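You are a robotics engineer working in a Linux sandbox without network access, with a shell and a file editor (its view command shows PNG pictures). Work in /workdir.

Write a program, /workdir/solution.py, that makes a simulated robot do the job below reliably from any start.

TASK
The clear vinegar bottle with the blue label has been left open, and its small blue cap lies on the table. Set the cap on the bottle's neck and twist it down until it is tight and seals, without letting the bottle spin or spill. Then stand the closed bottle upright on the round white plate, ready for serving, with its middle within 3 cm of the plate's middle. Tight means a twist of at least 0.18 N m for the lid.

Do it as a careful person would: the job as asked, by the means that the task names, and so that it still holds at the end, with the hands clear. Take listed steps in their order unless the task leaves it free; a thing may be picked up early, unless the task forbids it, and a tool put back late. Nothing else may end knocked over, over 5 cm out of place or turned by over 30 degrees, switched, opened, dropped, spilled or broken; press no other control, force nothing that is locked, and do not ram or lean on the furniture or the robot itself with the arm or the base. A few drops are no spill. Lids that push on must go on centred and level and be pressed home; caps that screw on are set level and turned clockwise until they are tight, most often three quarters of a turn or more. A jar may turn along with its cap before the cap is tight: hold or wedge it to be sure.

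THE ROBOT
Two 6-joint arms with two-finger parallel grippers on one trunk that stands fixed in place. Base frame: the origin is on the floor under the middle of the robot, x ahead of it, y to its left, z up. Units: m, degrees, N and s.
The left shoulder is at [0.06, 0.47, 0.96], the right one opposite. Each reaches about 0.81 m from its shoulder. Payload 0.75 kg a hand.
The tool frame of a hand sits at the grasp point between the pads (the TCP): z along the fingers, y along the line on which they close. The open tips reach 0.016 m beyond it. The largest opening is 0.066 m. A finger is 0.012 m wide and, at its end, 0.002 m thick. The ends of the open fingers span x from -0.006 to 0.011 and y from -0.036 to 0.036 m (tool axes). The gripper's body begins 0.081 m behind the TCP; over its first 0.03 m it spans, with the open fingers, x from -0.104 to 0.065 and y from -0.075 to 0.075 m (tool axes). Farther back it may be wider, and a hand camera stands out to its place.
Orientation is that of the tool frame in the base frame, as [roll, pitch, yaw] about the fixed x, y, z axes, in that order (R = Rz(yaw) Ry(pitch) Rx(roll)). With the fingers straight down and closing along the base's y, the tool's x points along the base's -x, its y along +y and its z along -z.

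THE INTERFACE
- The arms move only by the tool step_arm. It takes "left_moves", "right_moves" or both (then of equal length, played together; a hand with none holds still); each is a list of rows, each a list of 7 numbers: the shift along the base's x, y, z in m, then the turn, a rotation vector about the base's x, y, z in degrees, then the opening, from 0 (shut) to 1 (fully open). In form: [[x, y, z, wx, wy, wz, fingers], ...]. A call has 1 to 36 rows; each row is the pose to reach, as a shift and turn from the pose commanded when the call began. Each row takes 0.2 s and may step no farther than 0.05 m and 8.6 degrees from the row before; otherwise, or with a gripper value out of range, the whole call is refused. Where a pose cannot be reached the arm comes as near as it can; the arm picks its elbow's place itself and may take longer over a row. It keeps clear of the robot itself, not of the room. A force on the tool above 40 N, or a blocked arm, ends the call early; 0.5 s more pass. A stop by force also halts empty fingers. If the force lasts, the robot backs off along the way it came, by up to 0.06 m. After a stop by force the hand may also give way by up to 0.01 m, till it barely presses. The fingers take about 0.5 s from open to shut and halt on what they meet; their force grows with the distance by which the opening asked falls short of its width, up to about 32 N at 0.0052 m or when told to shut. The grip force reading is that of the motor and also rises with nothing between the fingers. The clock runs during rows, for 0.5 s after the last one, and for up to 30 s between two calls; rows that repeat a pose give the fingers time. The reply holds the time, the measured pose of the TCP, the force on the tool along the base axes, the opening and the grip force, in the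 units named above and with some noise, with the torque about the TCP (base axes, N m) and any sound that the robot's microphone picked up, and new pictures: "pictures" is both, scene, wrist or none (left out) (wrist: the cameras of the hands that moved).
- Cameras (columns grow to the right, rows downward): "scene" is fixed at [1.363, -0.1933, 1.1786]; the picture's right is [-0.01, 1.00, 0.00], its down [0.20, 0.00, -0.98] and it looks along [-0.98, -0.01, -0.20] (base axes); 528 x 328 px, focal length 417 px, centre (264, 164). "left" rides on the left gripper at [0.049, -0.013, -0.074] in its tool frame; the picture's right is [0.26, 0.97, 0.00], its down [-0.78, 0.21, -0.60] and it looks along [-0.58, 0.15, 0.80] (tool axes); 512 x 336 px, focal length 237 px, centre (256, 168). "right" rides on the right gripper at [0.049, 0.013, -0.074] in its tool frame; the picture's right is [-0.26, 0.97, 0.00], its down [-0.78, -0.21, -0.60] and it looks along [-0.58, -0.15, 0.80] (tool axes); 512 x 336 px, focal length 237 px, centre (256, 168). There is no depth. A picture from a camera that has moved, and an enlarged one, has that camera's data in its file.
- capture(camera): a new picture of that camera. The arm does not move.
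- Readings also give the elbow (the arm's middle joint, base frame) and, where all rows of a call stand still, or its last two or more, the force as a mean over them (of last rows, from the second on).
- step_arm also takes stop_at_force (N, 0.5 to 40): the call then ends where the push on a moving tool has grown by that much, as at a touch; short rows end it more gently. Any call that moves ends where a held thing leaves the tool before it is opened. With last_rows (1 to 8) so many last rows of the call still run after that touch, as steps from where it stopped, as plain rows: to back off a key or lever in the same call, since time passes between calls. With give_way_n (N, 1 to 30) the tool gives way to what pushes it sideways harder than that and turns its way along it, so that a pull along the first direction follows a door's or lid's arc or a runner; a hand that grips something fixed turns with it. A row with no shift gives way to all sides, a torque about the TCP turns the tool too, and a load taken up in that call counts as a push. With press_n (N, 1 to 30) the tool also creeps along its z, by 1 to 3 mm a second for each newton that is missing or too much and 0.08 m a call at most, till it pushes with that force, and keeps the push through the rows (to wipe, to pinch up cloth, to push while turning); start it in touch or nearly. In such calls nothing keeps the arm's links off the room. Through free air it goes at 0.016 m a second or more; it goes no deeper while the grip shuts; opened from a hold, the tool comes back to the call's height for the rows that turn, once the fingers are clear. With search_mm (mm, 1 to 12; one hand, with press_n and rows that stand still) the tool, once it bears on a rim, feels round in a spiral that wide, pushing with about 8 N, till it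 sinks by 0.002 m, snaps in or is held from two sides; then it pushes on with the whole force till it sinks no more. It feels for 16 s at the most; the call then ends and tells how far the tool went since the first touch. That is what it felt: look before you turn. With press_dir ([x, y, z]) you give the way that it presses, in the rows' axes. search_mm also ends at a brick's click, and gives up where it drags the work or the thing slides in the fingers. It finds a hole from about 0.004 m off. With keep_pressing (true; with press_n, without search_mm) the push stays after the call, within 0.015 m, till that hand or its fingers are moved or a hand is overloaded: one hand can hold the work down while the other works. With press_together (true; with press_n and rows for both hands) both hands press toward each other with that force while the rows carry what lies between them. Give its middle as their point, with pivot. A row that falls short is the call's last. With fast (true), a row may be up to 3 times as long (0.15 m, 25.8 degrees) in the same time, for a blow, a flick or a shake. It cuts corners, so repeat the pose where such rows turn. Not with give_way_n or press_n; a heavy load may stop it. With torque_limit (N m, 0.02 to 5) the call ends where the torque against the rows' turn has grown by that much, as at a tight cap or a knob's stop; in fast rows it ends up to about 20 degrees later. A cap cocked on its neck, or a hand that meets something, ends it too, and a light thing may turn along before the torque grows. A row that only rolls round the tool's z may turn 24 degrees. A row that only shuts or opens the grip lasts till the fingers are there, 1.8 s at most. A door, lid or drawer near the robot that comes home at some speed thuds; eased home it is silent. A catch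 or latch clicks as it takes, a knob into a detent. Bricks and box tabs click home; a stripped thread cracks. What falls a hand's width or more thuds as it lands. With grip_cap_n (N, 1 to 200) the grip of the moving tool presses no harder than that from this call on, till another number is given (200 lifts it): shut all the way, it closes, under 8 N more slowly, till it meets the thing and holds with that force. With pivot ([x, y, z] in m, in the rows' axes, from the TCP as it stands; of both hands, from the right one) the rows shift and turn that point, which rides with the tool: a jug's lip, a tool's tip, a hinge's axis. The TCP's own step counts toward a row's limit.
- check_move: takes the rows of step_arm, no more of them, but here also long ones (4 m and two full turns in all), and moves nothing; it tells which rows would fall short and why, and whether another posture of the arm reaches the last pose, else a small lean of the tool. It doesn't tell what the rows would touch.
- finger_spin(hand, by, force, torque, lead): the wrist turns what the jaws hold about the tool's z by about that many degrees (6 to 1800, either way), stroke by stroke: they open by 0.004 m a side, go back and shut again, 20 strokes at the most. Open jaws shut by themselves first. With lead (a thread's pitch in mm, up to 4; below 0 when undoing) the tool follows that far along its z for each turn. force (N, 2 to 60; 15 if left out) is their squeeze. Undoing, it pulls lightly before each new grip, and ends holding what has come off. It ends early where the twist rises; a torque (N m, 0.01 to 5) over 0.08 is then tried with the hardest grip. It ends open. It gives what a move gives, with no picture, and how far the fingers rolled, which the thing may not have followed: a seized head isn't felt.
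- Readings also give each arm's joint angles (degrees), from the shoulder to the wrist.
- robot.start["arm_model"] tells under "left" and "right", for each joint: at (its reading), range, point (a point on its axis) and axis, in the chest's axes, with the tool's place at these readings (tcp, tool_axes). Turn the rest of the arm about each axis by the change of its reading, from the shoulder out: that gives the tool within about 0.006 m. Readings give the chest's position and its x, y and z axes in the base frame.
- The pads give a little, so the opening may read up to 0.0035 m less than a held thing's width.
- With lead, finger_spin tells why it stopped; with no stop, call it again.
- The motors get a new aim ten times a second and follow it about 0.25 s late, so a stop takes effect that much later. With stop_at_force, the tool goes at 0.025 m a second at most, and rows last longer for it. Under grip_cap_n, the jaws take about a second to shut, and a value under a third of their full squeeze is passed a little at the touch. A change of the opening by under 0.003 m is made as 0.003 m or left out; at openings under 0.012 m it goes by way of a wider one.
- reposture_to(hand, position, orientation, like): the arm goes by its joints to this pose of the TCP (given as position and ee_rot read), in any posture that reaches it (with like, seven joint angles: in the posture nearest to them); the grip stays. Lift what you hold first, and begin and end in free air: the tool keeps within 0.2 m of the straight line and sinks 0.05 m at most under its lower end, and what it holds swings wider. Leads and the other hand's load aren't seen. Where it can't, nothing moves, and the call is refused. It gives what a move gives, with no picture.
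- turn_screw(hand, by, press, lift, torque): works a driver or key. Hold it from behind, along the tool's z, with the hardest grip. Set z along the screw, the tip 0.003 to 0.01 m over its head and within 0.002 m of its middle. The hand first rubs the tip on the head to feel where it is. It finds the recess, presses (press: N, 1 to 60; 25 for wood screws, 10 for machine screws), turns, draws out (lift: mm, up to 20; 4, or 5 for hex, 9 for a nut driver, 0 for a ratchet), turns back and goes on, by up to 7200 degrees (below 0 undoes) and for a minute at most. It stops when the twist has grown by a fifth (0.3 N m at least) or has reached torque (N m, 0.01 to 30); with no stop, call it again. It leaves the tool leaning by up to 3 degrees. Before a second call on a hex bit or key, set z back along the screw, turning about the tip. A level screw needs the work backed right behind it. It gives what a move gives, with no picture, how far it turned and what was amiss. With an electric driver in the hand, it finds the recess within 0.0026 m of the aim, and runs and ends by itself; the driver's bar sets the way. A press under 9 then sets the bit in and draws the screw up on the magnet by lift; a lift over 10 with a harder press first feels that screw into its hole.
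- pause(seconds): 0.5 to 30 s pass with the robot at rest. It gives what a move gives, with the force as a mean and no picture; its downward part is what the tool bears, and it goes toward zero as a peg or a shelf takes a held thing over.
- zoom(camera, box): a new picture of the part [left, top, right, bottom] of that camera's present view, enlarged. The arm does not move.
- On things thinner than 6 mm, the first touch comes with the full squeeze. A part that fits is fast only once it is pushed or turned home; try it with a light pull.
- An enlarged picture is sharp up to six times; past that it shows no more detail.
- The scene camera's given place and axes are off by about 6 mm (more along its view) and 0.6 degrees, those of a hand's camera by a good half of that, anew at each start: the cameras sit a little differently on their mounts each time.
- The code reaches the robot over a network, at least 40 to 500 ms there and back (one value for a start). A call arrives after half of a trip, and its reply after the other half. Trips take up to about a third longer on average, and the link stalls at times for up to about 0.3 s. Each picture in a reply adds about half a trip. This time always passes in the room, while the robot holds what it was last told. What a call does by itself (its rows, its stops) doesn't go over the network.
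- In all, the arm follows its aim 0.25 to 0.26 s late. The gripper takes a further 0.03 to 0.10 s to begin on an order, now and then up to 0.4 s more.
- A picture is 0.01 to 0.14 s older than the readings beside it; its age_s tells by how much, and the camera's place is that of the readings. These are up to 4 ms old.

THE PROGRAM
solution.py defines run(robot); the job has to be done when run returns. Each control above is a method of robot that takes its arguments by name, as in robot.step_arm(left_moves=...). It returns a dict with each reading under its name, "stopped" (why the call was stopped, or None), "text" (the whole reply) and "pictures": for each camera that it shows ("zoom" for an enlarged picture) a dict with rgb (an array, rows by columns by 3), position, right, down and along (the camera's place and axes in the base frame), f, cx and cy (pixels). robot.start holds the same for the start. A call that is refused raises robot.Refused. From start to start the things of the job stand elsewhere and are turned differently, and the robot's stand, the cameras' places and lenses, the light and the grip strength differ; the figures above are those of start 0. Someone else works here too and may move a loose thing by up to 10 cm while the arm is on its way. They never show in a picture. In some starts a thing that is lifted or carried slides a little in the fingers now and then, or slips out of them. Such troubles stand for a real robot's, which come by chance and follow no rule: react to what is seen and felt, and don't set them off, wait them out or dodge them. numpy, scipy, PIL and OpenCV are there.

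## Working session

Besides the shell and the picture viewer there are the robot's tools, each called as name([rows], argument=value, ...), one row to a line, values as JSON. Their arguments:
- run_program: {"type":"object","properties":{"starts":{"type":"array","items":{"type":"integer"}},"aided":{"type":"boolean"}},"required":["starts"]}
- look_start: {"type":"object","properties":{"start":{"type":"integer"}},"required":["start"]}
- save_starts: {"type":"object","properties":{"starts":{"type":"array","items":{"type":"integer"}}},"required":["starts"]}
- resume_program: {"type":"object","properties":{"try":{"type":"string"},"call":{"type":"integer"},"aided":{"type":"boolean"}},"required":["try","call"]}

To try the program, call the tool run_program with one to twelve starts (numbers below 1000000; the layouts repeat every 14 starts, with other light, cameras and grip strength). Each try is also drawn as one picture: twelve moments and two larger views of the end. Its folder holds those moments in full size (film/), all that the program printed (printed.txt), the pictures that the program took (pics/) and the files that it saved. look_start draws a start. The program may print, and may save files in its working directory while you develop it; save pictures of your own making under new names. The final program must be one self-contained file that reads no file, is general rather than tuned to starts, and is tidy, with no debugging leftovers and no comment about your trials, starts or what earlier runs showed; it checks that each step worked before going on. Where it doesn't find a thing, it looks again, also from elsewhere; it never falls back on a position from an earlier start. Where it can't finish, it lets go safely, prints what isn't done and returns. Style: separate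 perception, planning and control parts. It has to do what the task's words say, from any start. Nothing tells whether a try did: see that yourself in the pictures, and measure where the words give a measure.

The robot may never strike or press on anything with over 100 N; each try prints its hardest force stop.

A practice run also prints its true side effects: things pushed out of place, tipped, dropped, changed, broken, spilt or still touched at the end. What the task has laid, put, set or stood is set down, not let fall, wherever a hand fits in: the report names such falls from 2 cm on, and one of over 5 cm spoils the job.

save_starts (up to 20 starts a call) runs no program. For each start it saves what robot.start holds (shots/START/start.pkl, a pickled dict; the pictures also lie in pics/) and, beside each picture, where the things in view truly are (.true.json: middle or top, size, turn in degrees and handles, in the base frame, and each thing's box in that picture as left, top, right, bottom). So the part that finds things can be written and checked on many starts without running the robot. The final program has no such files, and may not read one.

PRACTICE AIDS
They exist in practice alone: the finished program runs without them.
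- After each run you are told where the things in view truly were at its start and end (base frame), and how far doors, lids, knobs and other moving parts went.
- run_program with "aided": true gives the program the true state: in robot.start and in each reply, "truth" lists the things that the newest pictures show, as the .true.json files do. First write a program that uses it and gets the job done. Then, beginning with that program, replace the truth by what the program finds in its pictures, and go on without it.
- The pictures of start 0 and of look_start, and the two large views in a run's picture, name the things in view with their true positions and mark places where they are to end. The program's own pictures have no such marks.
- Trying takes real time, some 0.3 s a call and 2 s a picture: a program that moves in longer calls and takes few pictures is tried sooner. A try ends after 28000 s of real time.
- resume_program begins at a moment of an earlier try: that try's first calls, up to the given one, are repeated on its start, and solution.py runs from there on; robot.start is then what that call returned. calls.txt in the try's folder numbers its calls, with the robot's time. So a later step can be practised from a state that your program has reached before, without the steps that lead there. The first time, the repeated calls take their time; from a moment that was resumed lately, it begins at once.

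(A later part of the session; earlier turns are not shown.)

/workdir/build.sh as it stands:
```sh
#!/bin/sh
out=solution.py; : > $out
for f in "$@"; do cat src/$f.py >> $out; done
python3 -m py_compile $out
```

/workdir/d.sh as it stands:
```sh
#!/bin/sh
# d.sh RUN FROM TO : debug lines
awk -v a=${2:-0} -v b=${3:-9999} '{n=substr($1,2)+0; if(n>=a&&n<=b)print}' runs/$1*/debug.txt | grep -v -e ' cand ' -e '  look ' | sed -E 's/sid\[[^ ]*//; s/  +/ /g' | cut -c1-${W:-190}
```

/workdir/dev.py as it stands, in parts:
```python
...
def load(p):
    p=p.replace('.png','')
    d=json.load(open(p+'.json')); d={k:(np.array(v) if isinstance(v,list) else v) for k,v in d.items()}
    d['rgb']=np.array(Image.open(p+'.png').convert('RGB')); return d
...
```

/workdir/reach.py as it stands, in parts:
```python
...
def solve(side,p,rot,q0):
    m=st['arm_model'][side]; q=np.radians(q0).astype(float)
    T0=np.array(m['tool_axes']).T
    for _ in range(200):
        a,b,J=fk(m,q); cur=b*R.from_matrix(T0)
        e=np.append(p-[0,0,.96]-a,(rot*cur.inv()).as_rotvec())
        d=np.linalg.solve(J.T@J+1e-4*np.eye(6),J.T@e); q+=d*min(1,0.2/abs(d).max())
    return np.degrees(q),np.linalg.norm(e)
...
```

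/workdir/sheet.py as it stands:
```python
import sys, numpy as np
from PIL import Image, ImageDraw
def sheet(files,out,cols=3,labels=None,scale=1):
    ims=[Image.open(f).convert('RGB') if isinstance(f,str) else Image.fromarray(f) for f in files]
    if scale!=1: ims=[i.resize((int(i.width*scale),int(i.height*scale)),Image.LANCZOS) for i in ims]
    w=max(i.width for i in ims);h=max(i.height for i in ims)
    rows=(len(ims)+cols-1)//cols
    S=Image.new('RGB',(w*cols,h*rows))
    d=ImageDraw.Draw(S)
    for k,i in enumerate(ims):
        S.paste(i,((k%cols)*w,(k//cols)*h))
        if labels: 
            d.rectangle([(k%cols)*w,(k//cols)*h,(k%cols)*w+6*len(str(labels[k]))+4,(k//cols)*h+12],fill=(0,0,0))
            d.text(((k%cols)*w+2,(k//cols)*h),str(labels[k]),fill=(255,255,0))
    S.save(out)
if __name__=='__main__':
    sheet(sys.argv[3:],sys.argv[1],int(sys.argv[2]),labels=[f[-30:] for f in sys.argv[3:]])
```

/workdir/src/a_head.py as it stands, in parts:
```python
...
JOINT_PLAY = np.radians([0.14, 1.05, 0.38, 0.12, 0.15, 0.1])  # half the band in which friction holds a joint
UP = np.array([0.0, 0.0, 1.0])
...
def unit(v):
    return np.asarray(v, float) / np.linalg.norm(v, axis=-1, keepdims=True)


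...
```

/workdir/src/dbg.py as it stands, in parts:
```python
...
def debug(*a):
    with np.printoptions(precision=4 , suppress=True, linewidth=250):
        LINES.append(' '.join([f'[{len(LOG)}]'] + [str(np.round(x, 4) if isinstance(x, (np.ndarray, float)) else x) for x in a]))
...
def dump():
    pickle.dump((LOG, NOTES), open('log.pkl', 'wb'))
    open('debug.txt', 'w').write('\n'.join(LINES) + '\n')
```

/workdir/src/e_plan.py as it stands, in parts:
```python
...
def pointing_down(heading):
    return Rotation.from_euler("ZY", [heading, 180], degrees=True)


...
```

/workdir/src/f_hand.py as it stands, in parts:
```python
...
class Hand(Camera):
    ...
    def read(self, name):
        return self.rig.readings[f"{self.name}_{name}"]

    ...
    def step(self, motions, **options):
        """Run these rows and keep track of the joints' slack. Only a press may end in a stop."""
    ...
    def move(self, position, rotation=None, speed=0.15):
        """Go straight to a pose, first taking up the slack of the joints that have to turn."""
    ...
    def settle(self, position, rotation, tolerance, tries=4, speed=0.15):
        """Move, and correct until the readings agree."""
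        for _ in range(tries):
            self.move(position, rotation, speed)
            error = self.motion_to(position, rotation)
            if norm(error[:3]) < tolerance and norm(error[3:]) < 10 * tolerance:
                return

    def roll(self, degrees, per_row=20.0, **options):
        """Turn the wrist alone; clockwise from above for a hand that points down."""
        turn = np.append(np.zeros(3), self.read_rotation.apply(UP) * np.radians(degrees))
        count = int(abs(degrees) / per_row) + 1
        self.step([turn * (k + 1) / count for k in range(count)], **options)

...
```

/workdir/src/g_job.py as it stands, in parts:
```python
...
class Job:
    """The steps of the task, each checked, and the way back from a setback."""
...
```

View /workdir/view/a.png

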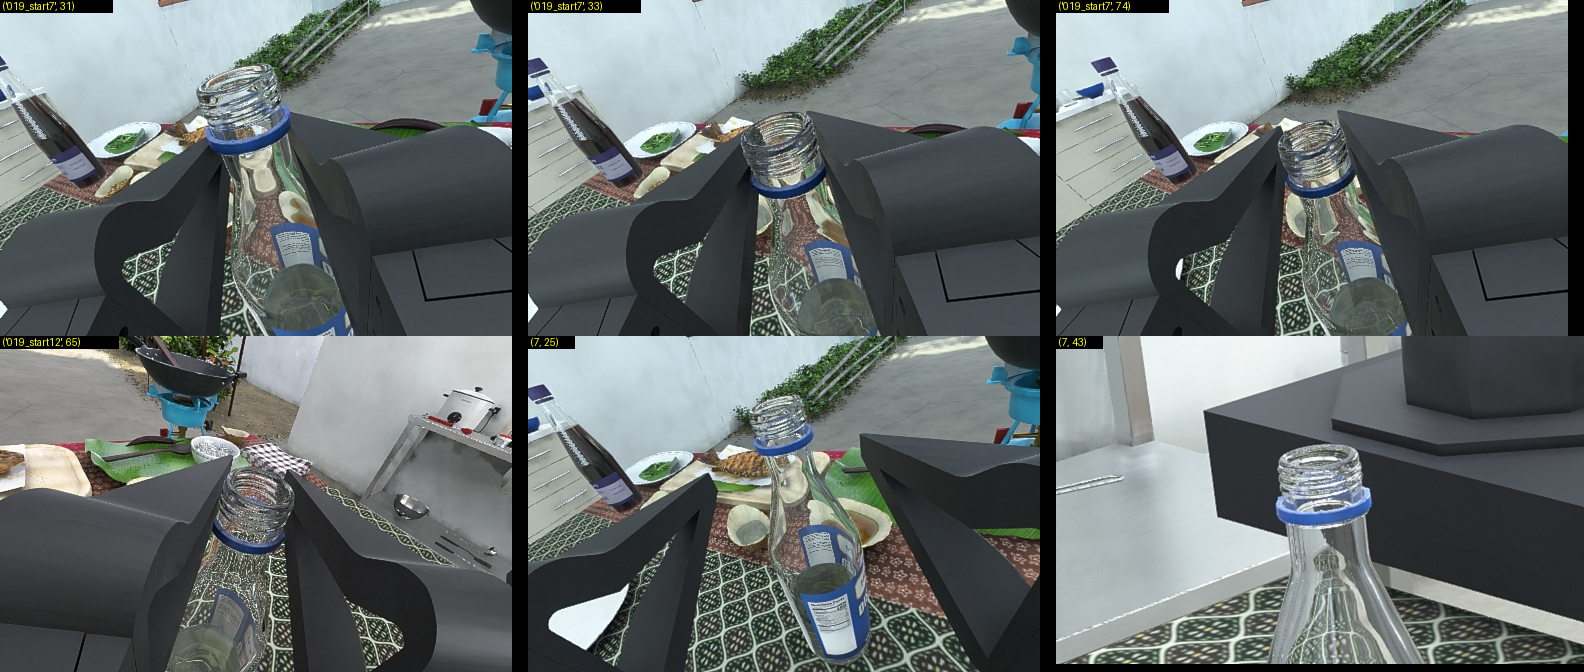

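```bash
cd /workdir; python3 - <<'E'
import pickle,re
from sheet import sheet
ims=[];lab=[]
for run in ('019_start10','019_start1','019_start4','018_start0'):
    L,N=pickle.load(open(f'runs/{run}/log.pkl','rb'))
    calls=[int(l[1:l.index(']')]) for l in open(f'runs/{run}/debug.txt') if ' side ' in l][:6 if '10' in run else 2]
    for c in calls:
        for k,p in L[c-1][2]['pictures'].items(): ims.append(p['rgb']);lab.append((run,c))
sheet(ims,'view/a.png',3,lab)
E
for r in 019_start1/ 019_start4 019_start5; do ./d.sh ${r%/}/../${r%/} 2>/dev/null | head -0; grep -h -e ALIGN -e ' side ' -e lift -e SCREWED runs/${r%/}/debug.txt | sed -E 's/sid\[[^ ]*//' | cut -c1-150; done
```

```text
[95]   side [ 0.3383 -0.1124  0.9658] 0.8398 vin[0.335,-0.11,0.867]t0y128  lid[0.337,-0.109,0.998]t0y120
[95] ALIGN [2.1 0.5 0.3] 0.4251 [0. 0. 0.]
[100]   side [ 0.3382 -0.1124  0.9658] 0.8794 vin[0.335,-0.11,0.867]t0y128  lid[0.333,-0.111,0.996]t1y120
[100] ALIGN [-1.9 -1.6 -1.4] 0.4115 [-0.8 -0.6  0.2]
[103]   side [ 0.3382 -0.1123  0.9658] 0.8457 vin[0.335,-0.11,0.867]t0y128  lid[0.334,-0.109,0.997]t0y120
[103] ALIGN [-0.4  0.2  0.1] 0.431 [-0.7 -0.3  0.5]
[106]   side [ 0.3394 -0.1117  0.966 ] 0.787 vin[0.335,-0.109,0.867]t1y128  lid[0.337,-0.107,0.983]t11y121
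[106]    lift 0.0095 9.217303
[163]   side [ 0.3404 -0.1095  0.9662] 0.6677 vin[0.336,-0.107,0.867]t1y124  lid[0.337,-0.106,0.978]t1y48
[163]    lift 0.0117 27.576952
[163] SCREWED 434.9778 0.2906 0.0117
[129]   side [ 0.2978 -0.0909  0.9657] 0.8189 vin[0.3,-0.092,0.867]t0y16  lid[0.3,-0.091,0.998]t0y123
[129] ALIGN [-0.3  1.5  1.2] 0.4881 [0. 0. 0.]
[132]   side [ 0.2989 -0.0902  0.966 ] 0.8361 vin[0.301,-0.092,0.867]t0y16  lid[0.302,-0.091,0.981]t0y124
[132]    lift 0.0143 24.779448
[156]   side [ 0.2981 -0.0889  0.9664] 0.6585 vin[0.301,-0.091,0.867]t0y15  lid[0.301,-0.091,0.978]t0y-136
[156]    lift 0.0113 20.828588
[156] SCREWED 261.454 0.2715 0.0113
[142]   side [ 0.335  -0.1115  0.966 ] 0.7459 vin[0.337,-0.118,0.867]t0y-11  lid[0.336,-0.118,0.998]t1y130
[142] ALIGN [-0.6 -0.2 -0.1] 0.4987 [0. 0. 0.]
[145]   side [ 0.337  -0.1104  0.9664] 0.8197 vin[0.337,-0.117,0.867]t1y-12  lid[0.339,-0.117,0.981]t1y131
[145]    lift 0.0143 26.034399
[172]   side [ 0.3366 -0.1106  0.9667] 0.764 vin[0.337,-0.117,0.867]t1y-12  lid[0.338,-0.117,0.978]t1y-123
[172]    lift 0.0115 22.628283
[172] SCREWED 254.6961 0.2897 0.0115
```

View /workdir/view/a.png

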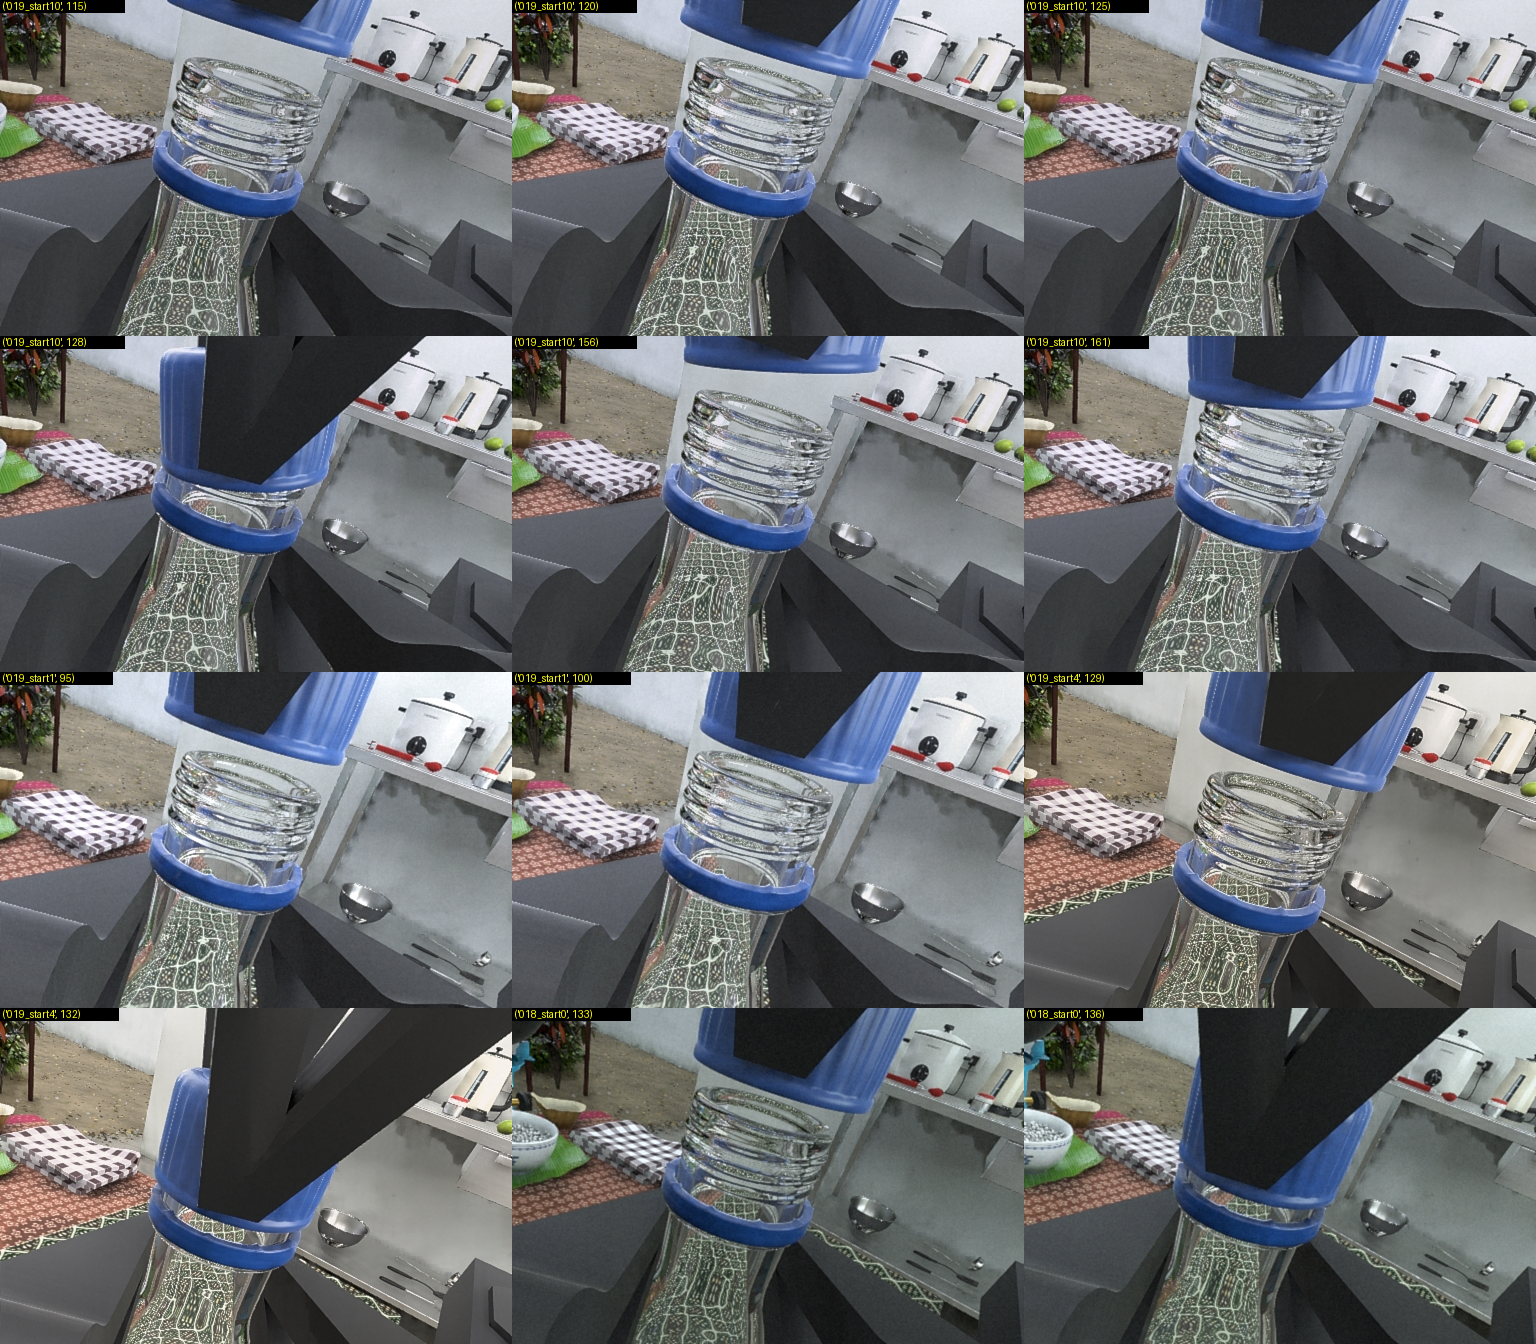

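```bash
cd /workdir; python3 - <<'E'
import pickle
for run,c in (('019_start10',126),('019_start1',104),('019_start4',130),('019_start5',143),('018_start0',134)):
    L,N=pickle.load(open(f'runs/{run}/log.pkl','rb'))
    prev=[x[2] for x in L[:c-1] if 'right_position' in x[2]][-1]; r=L[c-1][2]
    print(run,prev['right_position'],r['right_position'],prev['right_joint angles'],r['right_joint angles'],round(r['clock']-prev['clock'],1),r['right_contact_force'],[l for l in r['text'].split('\n') if 'touch' in l or 'search' in l or 'felt' in l])
E
cat > src/x8.py <<'E'


def nudge(hand, shift, joints):
    jacobian = hand.jacobian()
    if len(joints) == 2:
        wanted = np.zeros(6); wanted[joints] = np.linalg.solve(jacobian[:2, joints], shift[:2])
    else:
        wanted = np.zeros(6); wanted[joints] = np.linalg.solve(jacobian[:3, joints], shift)
    lead = np.where(abs(wanted) > np.radians(0.03), np.sign(wanted) * JOINT_PLAY - hand.slack, 0)
    p, q = hand.position, np.array(hand.read('joint angles'))
    motion = jacobian @ (wanted + lead)
    hand.step([jacobian @ lead, motion, motion])
    print('nudge', (shift * 1000).round(1), ((hand.position - p) * 1000).round(1), np.delete(np.array(hand.read('joint angles')) - q, 2).round(1))


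def run(robot):
    job = Job(robot)
    try:
        hand = job.right
        job.left.move(np.array([0.26, 0.28, 1.15]), pointing_down(-20))
        hand.settle(np.array([0.3, -0.1, 1.05]), pointing_down(0), 0.003)
        hand.roll(-155 - hand.wrist)
        hand.settle(np.array([0.3, -0.1, 1.01]), hand.rotation, 0.002)
        r = unit(np.array([0.24, 0.37, 0])); t = np.cross(UP, r)
        for d in (r, t):
            for k in (1, 1, -1, -1, 2, -2, 0.5, -0.5, -0.5, 3, -3):
                nudge(hand, d * k / 1000, [3, 4])
        for k in (-3, -3, -3, -3, -3, 15, -5, -5, -5):
            nudge(hand, UP * k / 1000, [2, 3, 4])
    finally:
        dump()
E
./build.sh a_head dbg b_view c_fit d_find e_plan f_hand g_job x8
```

```text
019_start10 [0.2918, -0.0946, 1.0043] [0.2933, -0.0918, 0.9908] [59.0, 17.6, 0.0, 77.0, -1.5, 86.9, -154.8] [59.0, 17.6, 0.0, 79.5, -1.5, 83.1, -154.7] 8.1 [-3.7, -6.5, -3.6] ['the right tool went since the first touch: [0.0002, 0.0005, -0.0095]']
019_start1 [0.3373, -0.1129, 1.0059] [0.3391, -0.1114, 0.9905] [52.2, 19.2, 0.0, 74.2, -0.2, 87.2, -154.9] [52.1, 18.8, 0.0, 77.8, -0.1, 82.5, -154.8] 8.0 [5.8, 6.7, 5.3] ['the right tool went since the first touch: [-0.0006, -0.001, -0.01]']
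019_start4 [0.2972, -0.0907, 1.01] [0.2988, -0.0906, 0.9915] [56.8, 17.2, 0.0, 76.5, 2.6, 85.6, -155.6] [56.9, 17.4, 0.0, 79.7, 2.1, 81.7, -155.5] 4.0 [-1.6, -3.5, -1.0] ['the right tool went since the first touch: [0.0006, -0.0009, -0.0113]']
019_start5 [0.3333, -0.1132, 1.0083] [0.3362, -0.1128, 0.9903] [53.3, 17.3, 0.0, 76.7, -1.6, 84.8, -154.7] [52.4, 17.0, 0.0, 80.6, -0.2, 79.7, -156.8] 20.3 [-7.4, 2.1, 11.0] ['the right tool went since the first touch: [0.0015, -0.0004, -0.0008]']
018_start0 [0.3311, -0.1236, 1.0105] [0.3347, -0.1203, 0.9937] [51.1, 16.6, 0.0, 77.3, 2.0, 86.7, -154.9] [50.9, 17.8, 0.0, 78.8, 2.1, 83.9, -155.0] 9.1 [0.5, -0.1, 3.5] ['the right tool went since the first touch: [0.0032, 0.0032, -0.0113]']
```

run_program(starts=[1,10], aided=true)

```text
start 1: the program ran to its end; ended at 51 s after 38 calls; force stops 0; side effects: none; picture: runs/020_start1/film.png
truly, at the start (base frame, m): vinegar bottle middle [0.375, 0.007, 0.866], turned 137.0 degrees; side plate middle [0.401, 0.299, 0.76], turned -30.0 degrees; lid middle [0.44, -0.15, 0.759], turned -90.0 degrees
truly, at the end (base frame, m): vinegar bottle middle [0.375, 0.007, 0.866], turned 137.0 degrees; side plate middle [0.401, 0.299, 0.76], turned -30.0 degrees; lid middle [0.44, -0.15, 0.759], turned -90.0 degrees
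nudge [0.5 0.8 0. ] [ 0.6  2.2 -0.1] [ 0.1  0.1 -0.1  0.2 -0.6 -0.1]
nudge [0.5 0.8 0. ] [ 0.2  0.  -0.1] [ 0.   0.   0.  -0.1  0.   0. ]
nudge [-0.5 -0.8 -0. ] [0.1 0.  0. ] [0. 0. 0. 0. 0. 0.]
nudge [-0.5 -0.8 -0. ] [-0.1 -0.1 -0.1] [0.  0.  0.  0.  0.1 0. ]
nudge [1.1 1.7 0. ] [-0.2 -0.2  0. ] [0.  0.  0.  0.  0.1 0. ]
nudge [-1.1 -1.7 -0. ] [-0.1 -0.2 -0.1] [0. 0. 0. 0. 0. 0.]
nudge [0.3 0.4 0. ] [-0.3 -0.3  0.2] [0.  0.  0.  0.  0.2 0. ]
nudge [-0.3 -0.4 -0. ] [-0.2 -0.4  0. ] [ 0.   0.1 -0.1  0.   0.2  0. ]
nudge [-0.3 -0.4 -0. ] [0. 0. 0.] [0. 0. 0. 0. 0. 0.]
nudge [1.6 2.5 0. ] [0.7 0.9 0. ] [ 0.   0.   0.   0.  -0.3  0. ]
nudge [-1.6 -2.5 -0. ] [-0.1 -0.1  0. ] [0. 0. 0. 0. 0. 0.]
nudge [-0.8  0.5  0. ] [-1.1  0.6 -0.3] [0.  0.  0.  0.3 0.1 0. ]
nudge [-0.8  0.5  0. ] [-0.1 -0.1 -0.2] [0. 0. 0. 0. 0. 0.]
nudge [ 0.8 -0.5 -0. ] [-0.3 -0.4  0. ] [0.  0.  0.  0.  0.1 0. ]
nudge [ 0.8 -0.5 -0. ] [ 1.2 -1.7  0. ] [ 0.   0.   0.  -0.4  0.3  0. ]
nudge [-1.7  1.1  0. ] [-1.8  1.1  0. ] [0.  0.  0.  0.5 0.  0. ]
nudge [ 1.7 -1.1 -0. ] [ 1.5 -1.   0. ] [ 0.   0.   0.  -0.5  0.   0. ]
nudge [-0.4  0.3  0. ] [-0.9  0.5 -0.3] [0.  0.1 0.  0.2 0.  0. ]
nudge [ 0.4 -0.3 -0. ] [0.1 0.  0. ] [0. 0. 0. 0. 0. 0.]
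nudge [ 0.4 -0.3 -0. ] [ 1.6 -0.9  0.1] [ 0.   0.   0.  -0.5  0.   0. ]
nudge [-2.5  1.6  0. ] [-2.2  1.7 -0.2] [ 0.   0.   0.   0.8 -0.1  0. ]
nudge [ 2.5 -1.6 -0. ] [ 1.5 -0.9 -0.3] [ 0.   0.   0.  -0.5  0.   0. ]
nudge [-0. -0. -3.] [-1.  -2.  -5.6] [ 0.   0.   1.2  0.  -0.7  0. ]
nudge [-0. -0. -3.] [ 0.2  0.2 -1.2] [ 0.   0.   0.2  0.  -0.3  0. ]
nudge [-0. -0. -3.] [ 0.  -0.2 -3.2] [ 0.   0.   0.6  0.  -0.6  0. ]
nudge [-0. -0. -3.] [-0.1  0.1 -2.8] [ 0.   0.   0.5  0.  -0.5  0. ]
nudge [-0. -0. -3.] [ 0.  -0.4 -3.2] [ 0.   0.   0.6  0.  -0.7  0. ]
nudge [ 0.  0. 15.] [ 0.6  0.7 14.7] [ 0.   0.  -2.9  0.   3.   0. ]
nudge [-0. -0. -5.] [-0.3 -0.1 -2.5] [ 0.   0.   0.6  0.  -0.5  0. ]
nudge [-0. -0. -5.] [-0.2 -0.5 -5.3] [ 0.  0.  1.  0. -1.  0.]
nudge [-0. -0. -5.] [-0.3  0.  -5. ] [ 0.   0.   0.9  0.  -1.   0. ]

start 10: the program ran to its end; ended at 49 s after 39 calls; force stops 0; side effects: none; picture: runs/020_start10/film.png
truly, at the start (base frame, m): vinegar bottle middle [0.309, -0.043, 0.866], turned -105.0 degrees; side plate middle [0.334, 0.332, 0.76], turned -148.0 degrees; lid middle [0.39, -0.15, 0.759], turned -90.0 degrees
truly, at the end (base frame, m): vinegar bottle middle [0.309, -0.043, 0.866], turned -105.0 degrees; side plate middle [0.334, 0.332, 0.76], turned -148.0 degrees; lid middle [0.39, -0.15, 0.759], turned -90.0 degrees; water cup middle [0.618, 0.047, 0.774], turned -122.0 degrees; palm syrup cup middle [0.662, -0.096, 0.77], turned -110.0 degrees
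nudge [0.5 0.8 0. ] [ 0.  -0.2  0. ] [0.  0.  0.1 0.  0.  0. ]
nudge [0.5 0.8 0. ] [ 0.8  1.2 -0.3] [ 0.  -0.1  0.2  0.  -0.7 -0.1]
nudge [-0.5 -0.8 -0. ] [-0.5 -0.8  0. ] [0.  0.  0.  0.  0.3 0. ]
nudge [-0.5 -0.8 -0. ] [-0.9 -1.6  0.4] [ 0.  -0.1  0.   0.   0.5  0.2]
nudge [1.1 1.7 0. ] [0.9 1.4 0.1] [ 0.   0.   0.  -0.1 -0.5  0. ]
nudge [-1.1 -1.7 -0. ] [-0.6 -1.2  0.3] [0.  0.  0.  0.  0.4 0. ]
nudge [0.3 0.4 0. ] [0.2 0.3 0.2] [ 0.   0.   0.   0.  -0.1  0. ]
nudge [-0.3 -0.4 -0. ] [-0.2 -0.8  0.3] [ 0.  -0.1 -0.1  0.   0.3 -0.1]
nudge [-0.3 -0.4 -0. ] [ 0.1 -0.1  0.2] [-0.1  0.   0.   0.   0.   0. ]
nudge [1.6 2.5 0. ] [0.8 1.8 0.2] [ 0.   0.   0.   0.  -0.6  0. ]
nudge [-1.6 -2.5 -0. ] [-0.9 -0.8  0.2] [0.  0.  0.  0.1 0.4 0. ]
nudge [-0.8  0.5  0. ] [-0.2 -0.3  0. ] [0. 0. 0. 0. 0. 0.]
nudge [-0.8  0.5  0. ] [-1.9  0.   0.2] [ 0.  -0.1  0.   0.6  0.3  0. ]
nudge [ 0.8 -0.5 -0. ] [0.7 0.  0.1] [ 0.   0.   0.1 -0.2 -0.1 -0.1]
nudge [ 0.8 -0.5 -0. ] [ 1.6 -1.2  0.1] [ 0.   0.   0.  -0.6  0.   0. ]
nudge [-1.7  1.1  0. ] [-2.3  1.2  0.2] [0.  0.  0.  0.7 0.1 0.3]
nudge [ 1.7 -1.1 -0. ] [ 1.8 -1.3  0.2] [ 0.  -0.1  0.  -0.6  0.  -0.1]
nudge [-0.4  0.3  0. ] [-0.7  0.5  0.2] [0.  0.  0.  0.3 0.  0.1]
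nudge [ 0.4 -0.3 -0. ] [0.  0.  0.2] [0. 0. 0. 0. 0. 0.]
nudge [ 0.4 -0.3 -0. ] [ 1.4 -1.1 -0.1] [ 0.   0.   0.  -0.5  0.   0. ]
nudge [-2.5  1.6  0. ] [-2.8  1.7  0.3] [0.  0.  0.  0.9 0.  0. ]
nudge [ 2.5 -1.6 -0. ] [ 1.7 -1.2  0. ] [ 0.  -0.1  0.  -0.6  0.   0. ]
nudge [-0. -0. -3.] [ 0.7  1.  -0.7] [ 0.   0.   0.2  0.  -0.5  0. ]
nudge [-0. -0. -3.] [-0.6 -1.2 -4.7] [ 0.   0.   0.9  0.  -0.7  0. ]
nudge [-0. -0. -3.] [ 0.  -0.1 -2.4] [ 0.   0.   0.5  0.  -0.5  0. ]
nudge [-0. -0. -3.] [ 0.  -0.1 -2.3] [ 0.   0.   0.5  0.  -0.5  0. ]
nudge [-0. -0. -3.] [ 0.1  0.  -2. ] [ 0.  -0.1  0.4  0.  -0.5  0. ]
nudge [ 0.  0. 15.] [ 0.2 -0.3 13.7] [ 0.   0.  -2.7 -0.1  2.9 -0.1]
nudge [-0. -0. -5.] [ 0.7  0.3 -3.8] [ 0.   0.   0.8  0.  -0.9  0. ]
nudge [-0. -0. -5.] [-0.1 -0.1 -4.4] [ 0.   0.   0.9  0.  -1.   0. ]
nudge [-0. -0. -5.] [ 0.  -0.1 -4.8] [-0.1  0.   0.9  0.  -1.   0. ]
```

```bash
cd /workdir && ls && cat dev.sh build.sh d.sh && wc -l src/*.py && cat src/a_head.py src/dbg.py src/b_view.py
```

```text
__pycache__
build.sh
d.sh
data.py
dev.py
dev.sh
ed.py
fing.py
kin.py
lat.py
lat0.py
lv.py
pics
play.py
play2.py
reach.py
runs
sheet.py
shots
solution.py
src
start0
t1.py
t2.py
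t3.py
t4.py
t5.py
t6.py
view
./build.sh a_head dbg b_view c_fit d_find e_plan f_hand g_job
#!/bin/sh
out=solution.py; : > $out
for f in "$@"; do cat src/$f.py >> $out; done
python3 -m py_compile $out
#!/bin/sh
# d.sh RUN FROM TO : debug lines
awk -v a=${2:-0} -v b=${3:-9999} '{n=substr($1,2)+0; if(n>=a&&n<=b)print}' runs/$1*/debug.txt | grep -v -e ' cand ' -e '  look ' | sed -E 's/sid\[[^ ]*//; s/  +/ /g' | cut -c1-${W:-190}
   67 src/a_head.py
  171 src/b_view.py
  117 src/c_fit.py
   78 src/d_find.py
   16 src/dbg.py
   71 src/e_plan.py
  214 src/f_hand.py
  509 src/g_job.py
   63 src/x1.py
   43 src/x2.py
   70 src/x3.py
   35 src/x4.py
   40 src/x5.py
   21 src/x6.py
   26 src/x7.py
   31 src/x8.py
 1572 total
"""Screw the blue cap onto the vinegar bottle, then stand the bottle on the white plate.

The left hand holds the bottle by its neck from the side; the right hand fetches the cap and
turns it tight from above. The joint readings are several degrees off, so every picture is
levelled on the tablecloth's regular print and every close move is steered by the hand's camera.
"""
import cv2
import numpy as np
from scipy.spatial.transform import Rotation

# ------------------------------------------------------------------ the things (m)
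TABLE_Z = 0.75
CLOTH_WAVES = np.array([20.0, 21.25])  # repeats of the print per metre, along x and y
CAP_RADIUS, CAP_HEIGHT = 0.0156, 0.018
CAP_PROFILE = ((CAP_RADIUS, -0.0088), (CAP_RADIUS, 0.0076), (0.0145, 0.0089))  # radius, height
RING_PROFILE = ((CAP_RADIUS, -0.002), (CAP_RADIUS, 0.002))  # the blue ring under the bottle's thread
CAPPED_PROFILE = ((CAP_RADIUS, -0.002), (CAP_RADIUS, 0.0195), (0.0145, 0.0208))  # ring and cap as one
RING_HEIGHT, LABEL_HEIGHTS = 0.2155, (0.02, 0.118)  # over the bottle's foot
ON_RIM, SEATED, SCREWED_DOWN = 0.0265, 0.015, 0.012  # the cap's middle over the ring's
NECK_RADIUS, BOTTLE_RADIUS = 0.013, 0.033
PLATE_RADIUS, PLATE_RIM, PLATE_FLOOR = 0.099, 0.02, 0.007
TIGHT, TWIST_AIM = 0.18, 0.27  # N m; far more would spin the bottle in the fingers
TWIST_PER_DEGREE = 0.0135  # once the cap bears on its seal

# ------------------------------------------------------------------ the robot
FULL_GAP = 0.066
SHOULDER = {"left": np.array([0.06, 0.47]), "right": np.array([0.06, -0.47])}
CAMERA_PLACE = {"left": np.array([0.049, -0.013, -0.074]), "right": np.array([0.049, 0.013, -0.074])}
CAMERA_AXES = {  # rows: the picture's right, down and along, in tool axes
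    side: np.array([[s * 0.2559, 0.9667, 0.0], [-0.7759, s * 0.2053, -0.5965], [-0.5767, s * 0.1527, 0.8026]])
    for side, s in (("left", 1), ("right", -1))}
FINGER_OUTLINE = np.array([  # tool x, y outward from the pad, tool z
    [-0.0079, 0.0017, -0.004], [-0.0013, 0.0, 0.016], [0.0087, 0.0, 0.016],
    [0.0087, 0.0016, 0.016], [0.0126, 0.0105, -0.004]])
JOINT_PLAY = np.radians([0.14, 1.05, 0.38, 0.12, 0.15, 0.1])  # half the band in which friction holds a joint
UP = np.array([0.0, 0.0, 1.0])


class Trouble(Exception):
    """The job cannot go on."""


class Setback(Trouble):
    """A step failed, but may be tried again."""


def norm(v):
    return float(np.linalg.norm(v))


def unit(v):
    return np.asarray(v, float) / np.linalg.norm(v, axis=-1, keepdims=True)


def at_height(place, z):
    return np.array([place[0], place[1], z])


def apart(a, b):
    """Level distance between two places."""
    return np.linalg.norm(np.asarray(a)[..., :2] - np.asarray(b)[..., :2], axis=-1)


def angle_between(a, b):
    return float(np.degrees(np.arccos(np.clip(unit(a) @ unit(b), -1, 1))))


import pickle
LOG, NOTES, LINES = [], [], []
def debug(*a):
    with np.printoptions(precision=4 , suppress=True, linewidth=250):
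        LINES.append(' '.join([f'[{len(LOG)}]'] + [str(np.round(x, 4) if isinstance(x, (np.ndarray, float)) else x) for x in a]))
def record(control, arguments, reply):
    LOG.append((control, arguments, reply))
def truth(rig):
    return ' '.join(f"{t['name'][:3]}{t['centre']}t{t['tilt']}y{t['yaw']:.0f}" for t in rig.readings.get('truth', []) if t['name'][:3] in ('lid', 'vin', 'sid')).replace(', ', ',')
def note(*a):
    NOTES.append((len(LOG), *a))
def dump():
    pickle.dump((LOG, NOTES), open('log.pkl', 'wb'))
    open('debug.txt', 'w').write('\n'.join(LINES) + '\n')


# ================================================================== PERCEPTION
class View:
    """A picture with its camera's place and axes."""

    def __init__(self, picture, position=None, axes=None):
        self.picture = picture
        self.rgb = np.asarray(picture["rgb"], np.float32)
        self.f = float(picture["f"])
        self.centre = np.array([picture["cx"], picture["cy"]], float)
        self.size = np.array(self.rgb.shape[1::-1])
        self.position = np.array(picture["position"] if position is None else position, float)
        if axes is None:
            axes = Rotation.from_matrix([picture[k] for k in ("right", "down", "along")]).as_matrix()
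        self.axes = axes

    def moved(self, turn, shift):
        return View(self.picture, self.position + shift, self.axes @ Rotation.from_rotvec(turn).as_matrix().T)

    def depth(self, points):
        return (points - self.position) @ self.axes[2]

    def project(self, points):
        local = (np.asarray(points, float) - self.position) @ self.axes.T
        return self.centre + self.f * local[..., :2] / np.maximum(local[..., 2:], 1e-3)

    def ray(self, pixels):
        flat = (np.asarray(pixels, float) - self.centre) / self.f
        return flat @ self.axes[:2] + self.axes[2]

    def on_plane(self, pixels, z):
        ray = self.ray(pixels)
        return self.position + ray * (z - self.position[2]) / ray[..., 2:]

    def shows(self, points, margin=1):
        pixels = self.project(points)
        return np.all((pixels > margin) & (pixels < self.size - margin), axis=-1) & (self.depth(points) > 0.02)

    def log_grey(self):
        return np.log(self.rgb.mean(axis=2) + 25)

    def blue(self):
        """How much bluer than grey each pixel is."""
        red, green, blue = np.moveaxis(self.rgb, 2, 0)
        return blue - np.maximum(red, green)


def sample(image, pixels):
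    """The image at these pixel coordinates (any shape, last axis column and row)."""
    pixels = np.asarray(pixels, np.float32)
    flat = np.clip(pixels.reshape(-1, 2) - 0.5, -9, 9999)
    padded = np.resize(flat, (len(flat) // 1024 + 1, 1024, 2))
    values = cv2.remap(image, padded, None, cv2.INTER_LINEAR, borderMode=cv2.BORDER_REPLICATE)
    return values.ravel()[:len(flat)].reshape(pixels.shape[:-1])


def blur(image, sigma):
    return cv2.GaussianBlur(image, (0, 0), sigma)


def robust_solve(rows, values, weights, scale):
    """Weighted least squares that discounts outliers; also gives the weights that remain."""
    kept = weights
    for _ in range(6):
        solution = np.linalg.solve((rows.T * kept) @ rows + 1e-6 * np.eye(rows.shape[1]), (rows.T * kept) @ values)
        kept = weights / (1 + ((rows @ solution - values) / scale) ** 2)
    return solution, kept


class Cloth:
    """Finds a camera's true tilt, heading and height from the regular print of the tablecloth."""

    STEP, CELL = 0.002, 6

    def __init__(self):
        x, y = np.meshgrid(0.1 + self.STEP * np.arange(312), -0.66 + self.STEP * np.arange(660), indexing="ij")
        self.grid = np.stack([x, y, np.full_like(x, TABLE_Z)], axis=-1)
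        self.nodes = self._shrink(self.grid)
        self.vectors = np.array([CLOTH_WAVES, CLOTH_WAVES * [1, -1]])
        self.carriers = {n: [np.exp(-2j * np.pi * n * self.grid[..., :2] @ k).astype(np.complex64)
                             for k in self.vectors] for n in (1, 2)}

    def _shrink(self, image):
        size = (image.shape[1] // self.CELL, image.shape[0] // self.CELL)
        return cv2.resize(image, size, interpolation=cv2.INTER_AREA)

    def waves(self, view, harmonic, window):
        """The print's two diagonal waves at each node, and how clearly both show there (0 to 1)."""
        seen = view.shows(self.grid).astype(np.float32)
        flat = sample(blur(view.log_grey(), 0.6), view.project(self.grid)) * seen
        detail = np.clip(flat - blur(flat, 5) / np.maximum(blur(seen, 5), 1e-3), -0.7, 0.7) * seen

        def local(image):
            return blur(self._shrink(np.ascontiguousarray(image)), window / self.STEP / self.CELL)

        contrast = np.sqrt(local(detail ** 2)) + 0.03
        waves = [(local(detail * c.real) + 1j * local(detail * c.imag)) / contrast for c in self.carriers[harmonic]]
        clear = np.clip((np.minimum(abs(waves[0]), abs(waves[1])) - 0.08) / 0.1, 0, 1) ** 2
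        return waves, clear * (local(seen) > 0.9)

    def _sensitivity(self, view):
        """How each node slides on the table as the camera turns about x, y, z and rises."""
        rays = self.nodes - view.position
        motions = [np.cross(axis, rays) for axis in np.eye(3)] + [np.broadcast_to(UP, rays.shape)]
        return np.stack([(m - rays * m[..., 2:] / rays[..., 2:])[..., :2] for m in motions], axis=-1)

    def _refine(self, view, harmonic, window, by_slope):
        """One step; the phase's slope needs no close guess, the phase itself is more exact."""
        waves, clear = self.waves(view, harmonic, window)
        slide = self._sensitivity(view)
        rows, values, weights = [], [], []
        for index, wave in enumerate(waves):
            phase = 2 * np.pi * harmonic * np.einsum("k,ijkl->ijl", self.vectors[index], slide)
            if by_slope:
                for a, b in ((np.s_[:-1], np.s_[1:]), (np.s_[:, :-1], np.s_[:, 1:])):
                    rows.append((phase[b] - phase[a]).reshape(-1, 4))
                    values.append(np.angle(wave[b] * np.conj(wave[a])).ravel())
                    weights.append((clear[a] * clear[b]).ravel())
            else:
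                offset = np.broadcast_to(np.eye(2)[index], clear.shape + (2,))
                rows.append(np.concatenate([phase, offset], axis=-1).reshape(-1, 6))
                values.append(np.angle(wave * np.conj((wave * clear).sum())).ravel())
                weights.append(clear.ravel())
        rows, values, weights = (np.concatenate(part) for part in (rows, values, weights))
        used = weights > 0
        if weights.sum() < 30:
            return view, 0.0, 0.0
        step, kept = robust_solve(rows[used], values[used], weights[used], 0.05 if by_slope else 0.15)
        return view.moved(step[:3], step[3] * UP), kept.sum() / 2, kept.sum() / weights.sum()

    def extent(self, views):
        """The corners of a box on the table that these views show to be covered by the cloth."""
        clear = np.max([self.waves(view, 2, 0.015)[1] for view in views], axis=0) > 0.5
        if clear.sum() < 300:
            raise Trouble("the tablecloth is not to be seen")
        return np.percentile(self.nodes[clear][:, :2], [0.5, 99.5], axis=0)

    def level(self, view):
        """The view with its camera corrected, or None where too little of the cloth shows."""
        fine = [(2, 0.018, True), (2, 0.018, False), (2, 0.015, False)]
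        for steps in (fine, [(1, 0.025, True)] * 2 + fine, [(2, 0.012, True)] * 3 + fine):
            result = view
            for step in steps:
                result, nodes, agreement = self._refine(result, *step)
            if nodes > 110 and agreement > 0.68 and abs(result.position[2] - view.position[2]) < 0.035:
                return result
        return None


def camera_place_on_hand(picture, side, gap):
    """Where the hand's camera really sits in the tool frame, from the outline of the fingertips."""
    view = View(picture, np.zeros(3), CAMERA_AXES[side])
    points, normals = [], []
    for sign in (1, -1):
        corners = FINGER_OUTLINE * [1, sign, 1] + [0, sign * gap / 2, 0]
        for start, count in ((0, 30), (1, 20), (3, 30)):
            ends = corners[start:start + 2]
            along = np.diff(view.project(ends - CAMERA_PLACE[side]), axis=0)[0]
            points.append(ends[0] + np.linspace(0.08, 0.92, count)[:, None] * (ends[1] - ends[0]))
            normals.append(np.tile(sign * unit([along[1], -along[0]]), (count, 1)))
    points, normals = np.concatenate(points), np.concatenate(normals)
    place, grey = CAMERA_PLACE[side], view.log_grey()
    for step, count, reach in ((0.0008, 12, 2.0), (0.0003, 5, 1.2), (0.0001, 4, 1.0)):
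        ticks = step * np.arange(-count, count + 1)
        places = place + np.stack(np.meshgrid(ticks, ticks, ticks), axis=-1).reshape(-1, 3)
        pixels, image = view.project(points - places[:, None]), blur(grey, reach / 2.5)
        outside, inside, deep = (sample(image, pixels + k * reach * normals) for k in (1, -1, -3))
        score = (np.clip(outside - inside, -0.5, 0.5) - np.minimum(abs(deep - inside), 0.5)).mean(axis=1)
        place = places[score.argmax()]
    return place, float(score.max())
```

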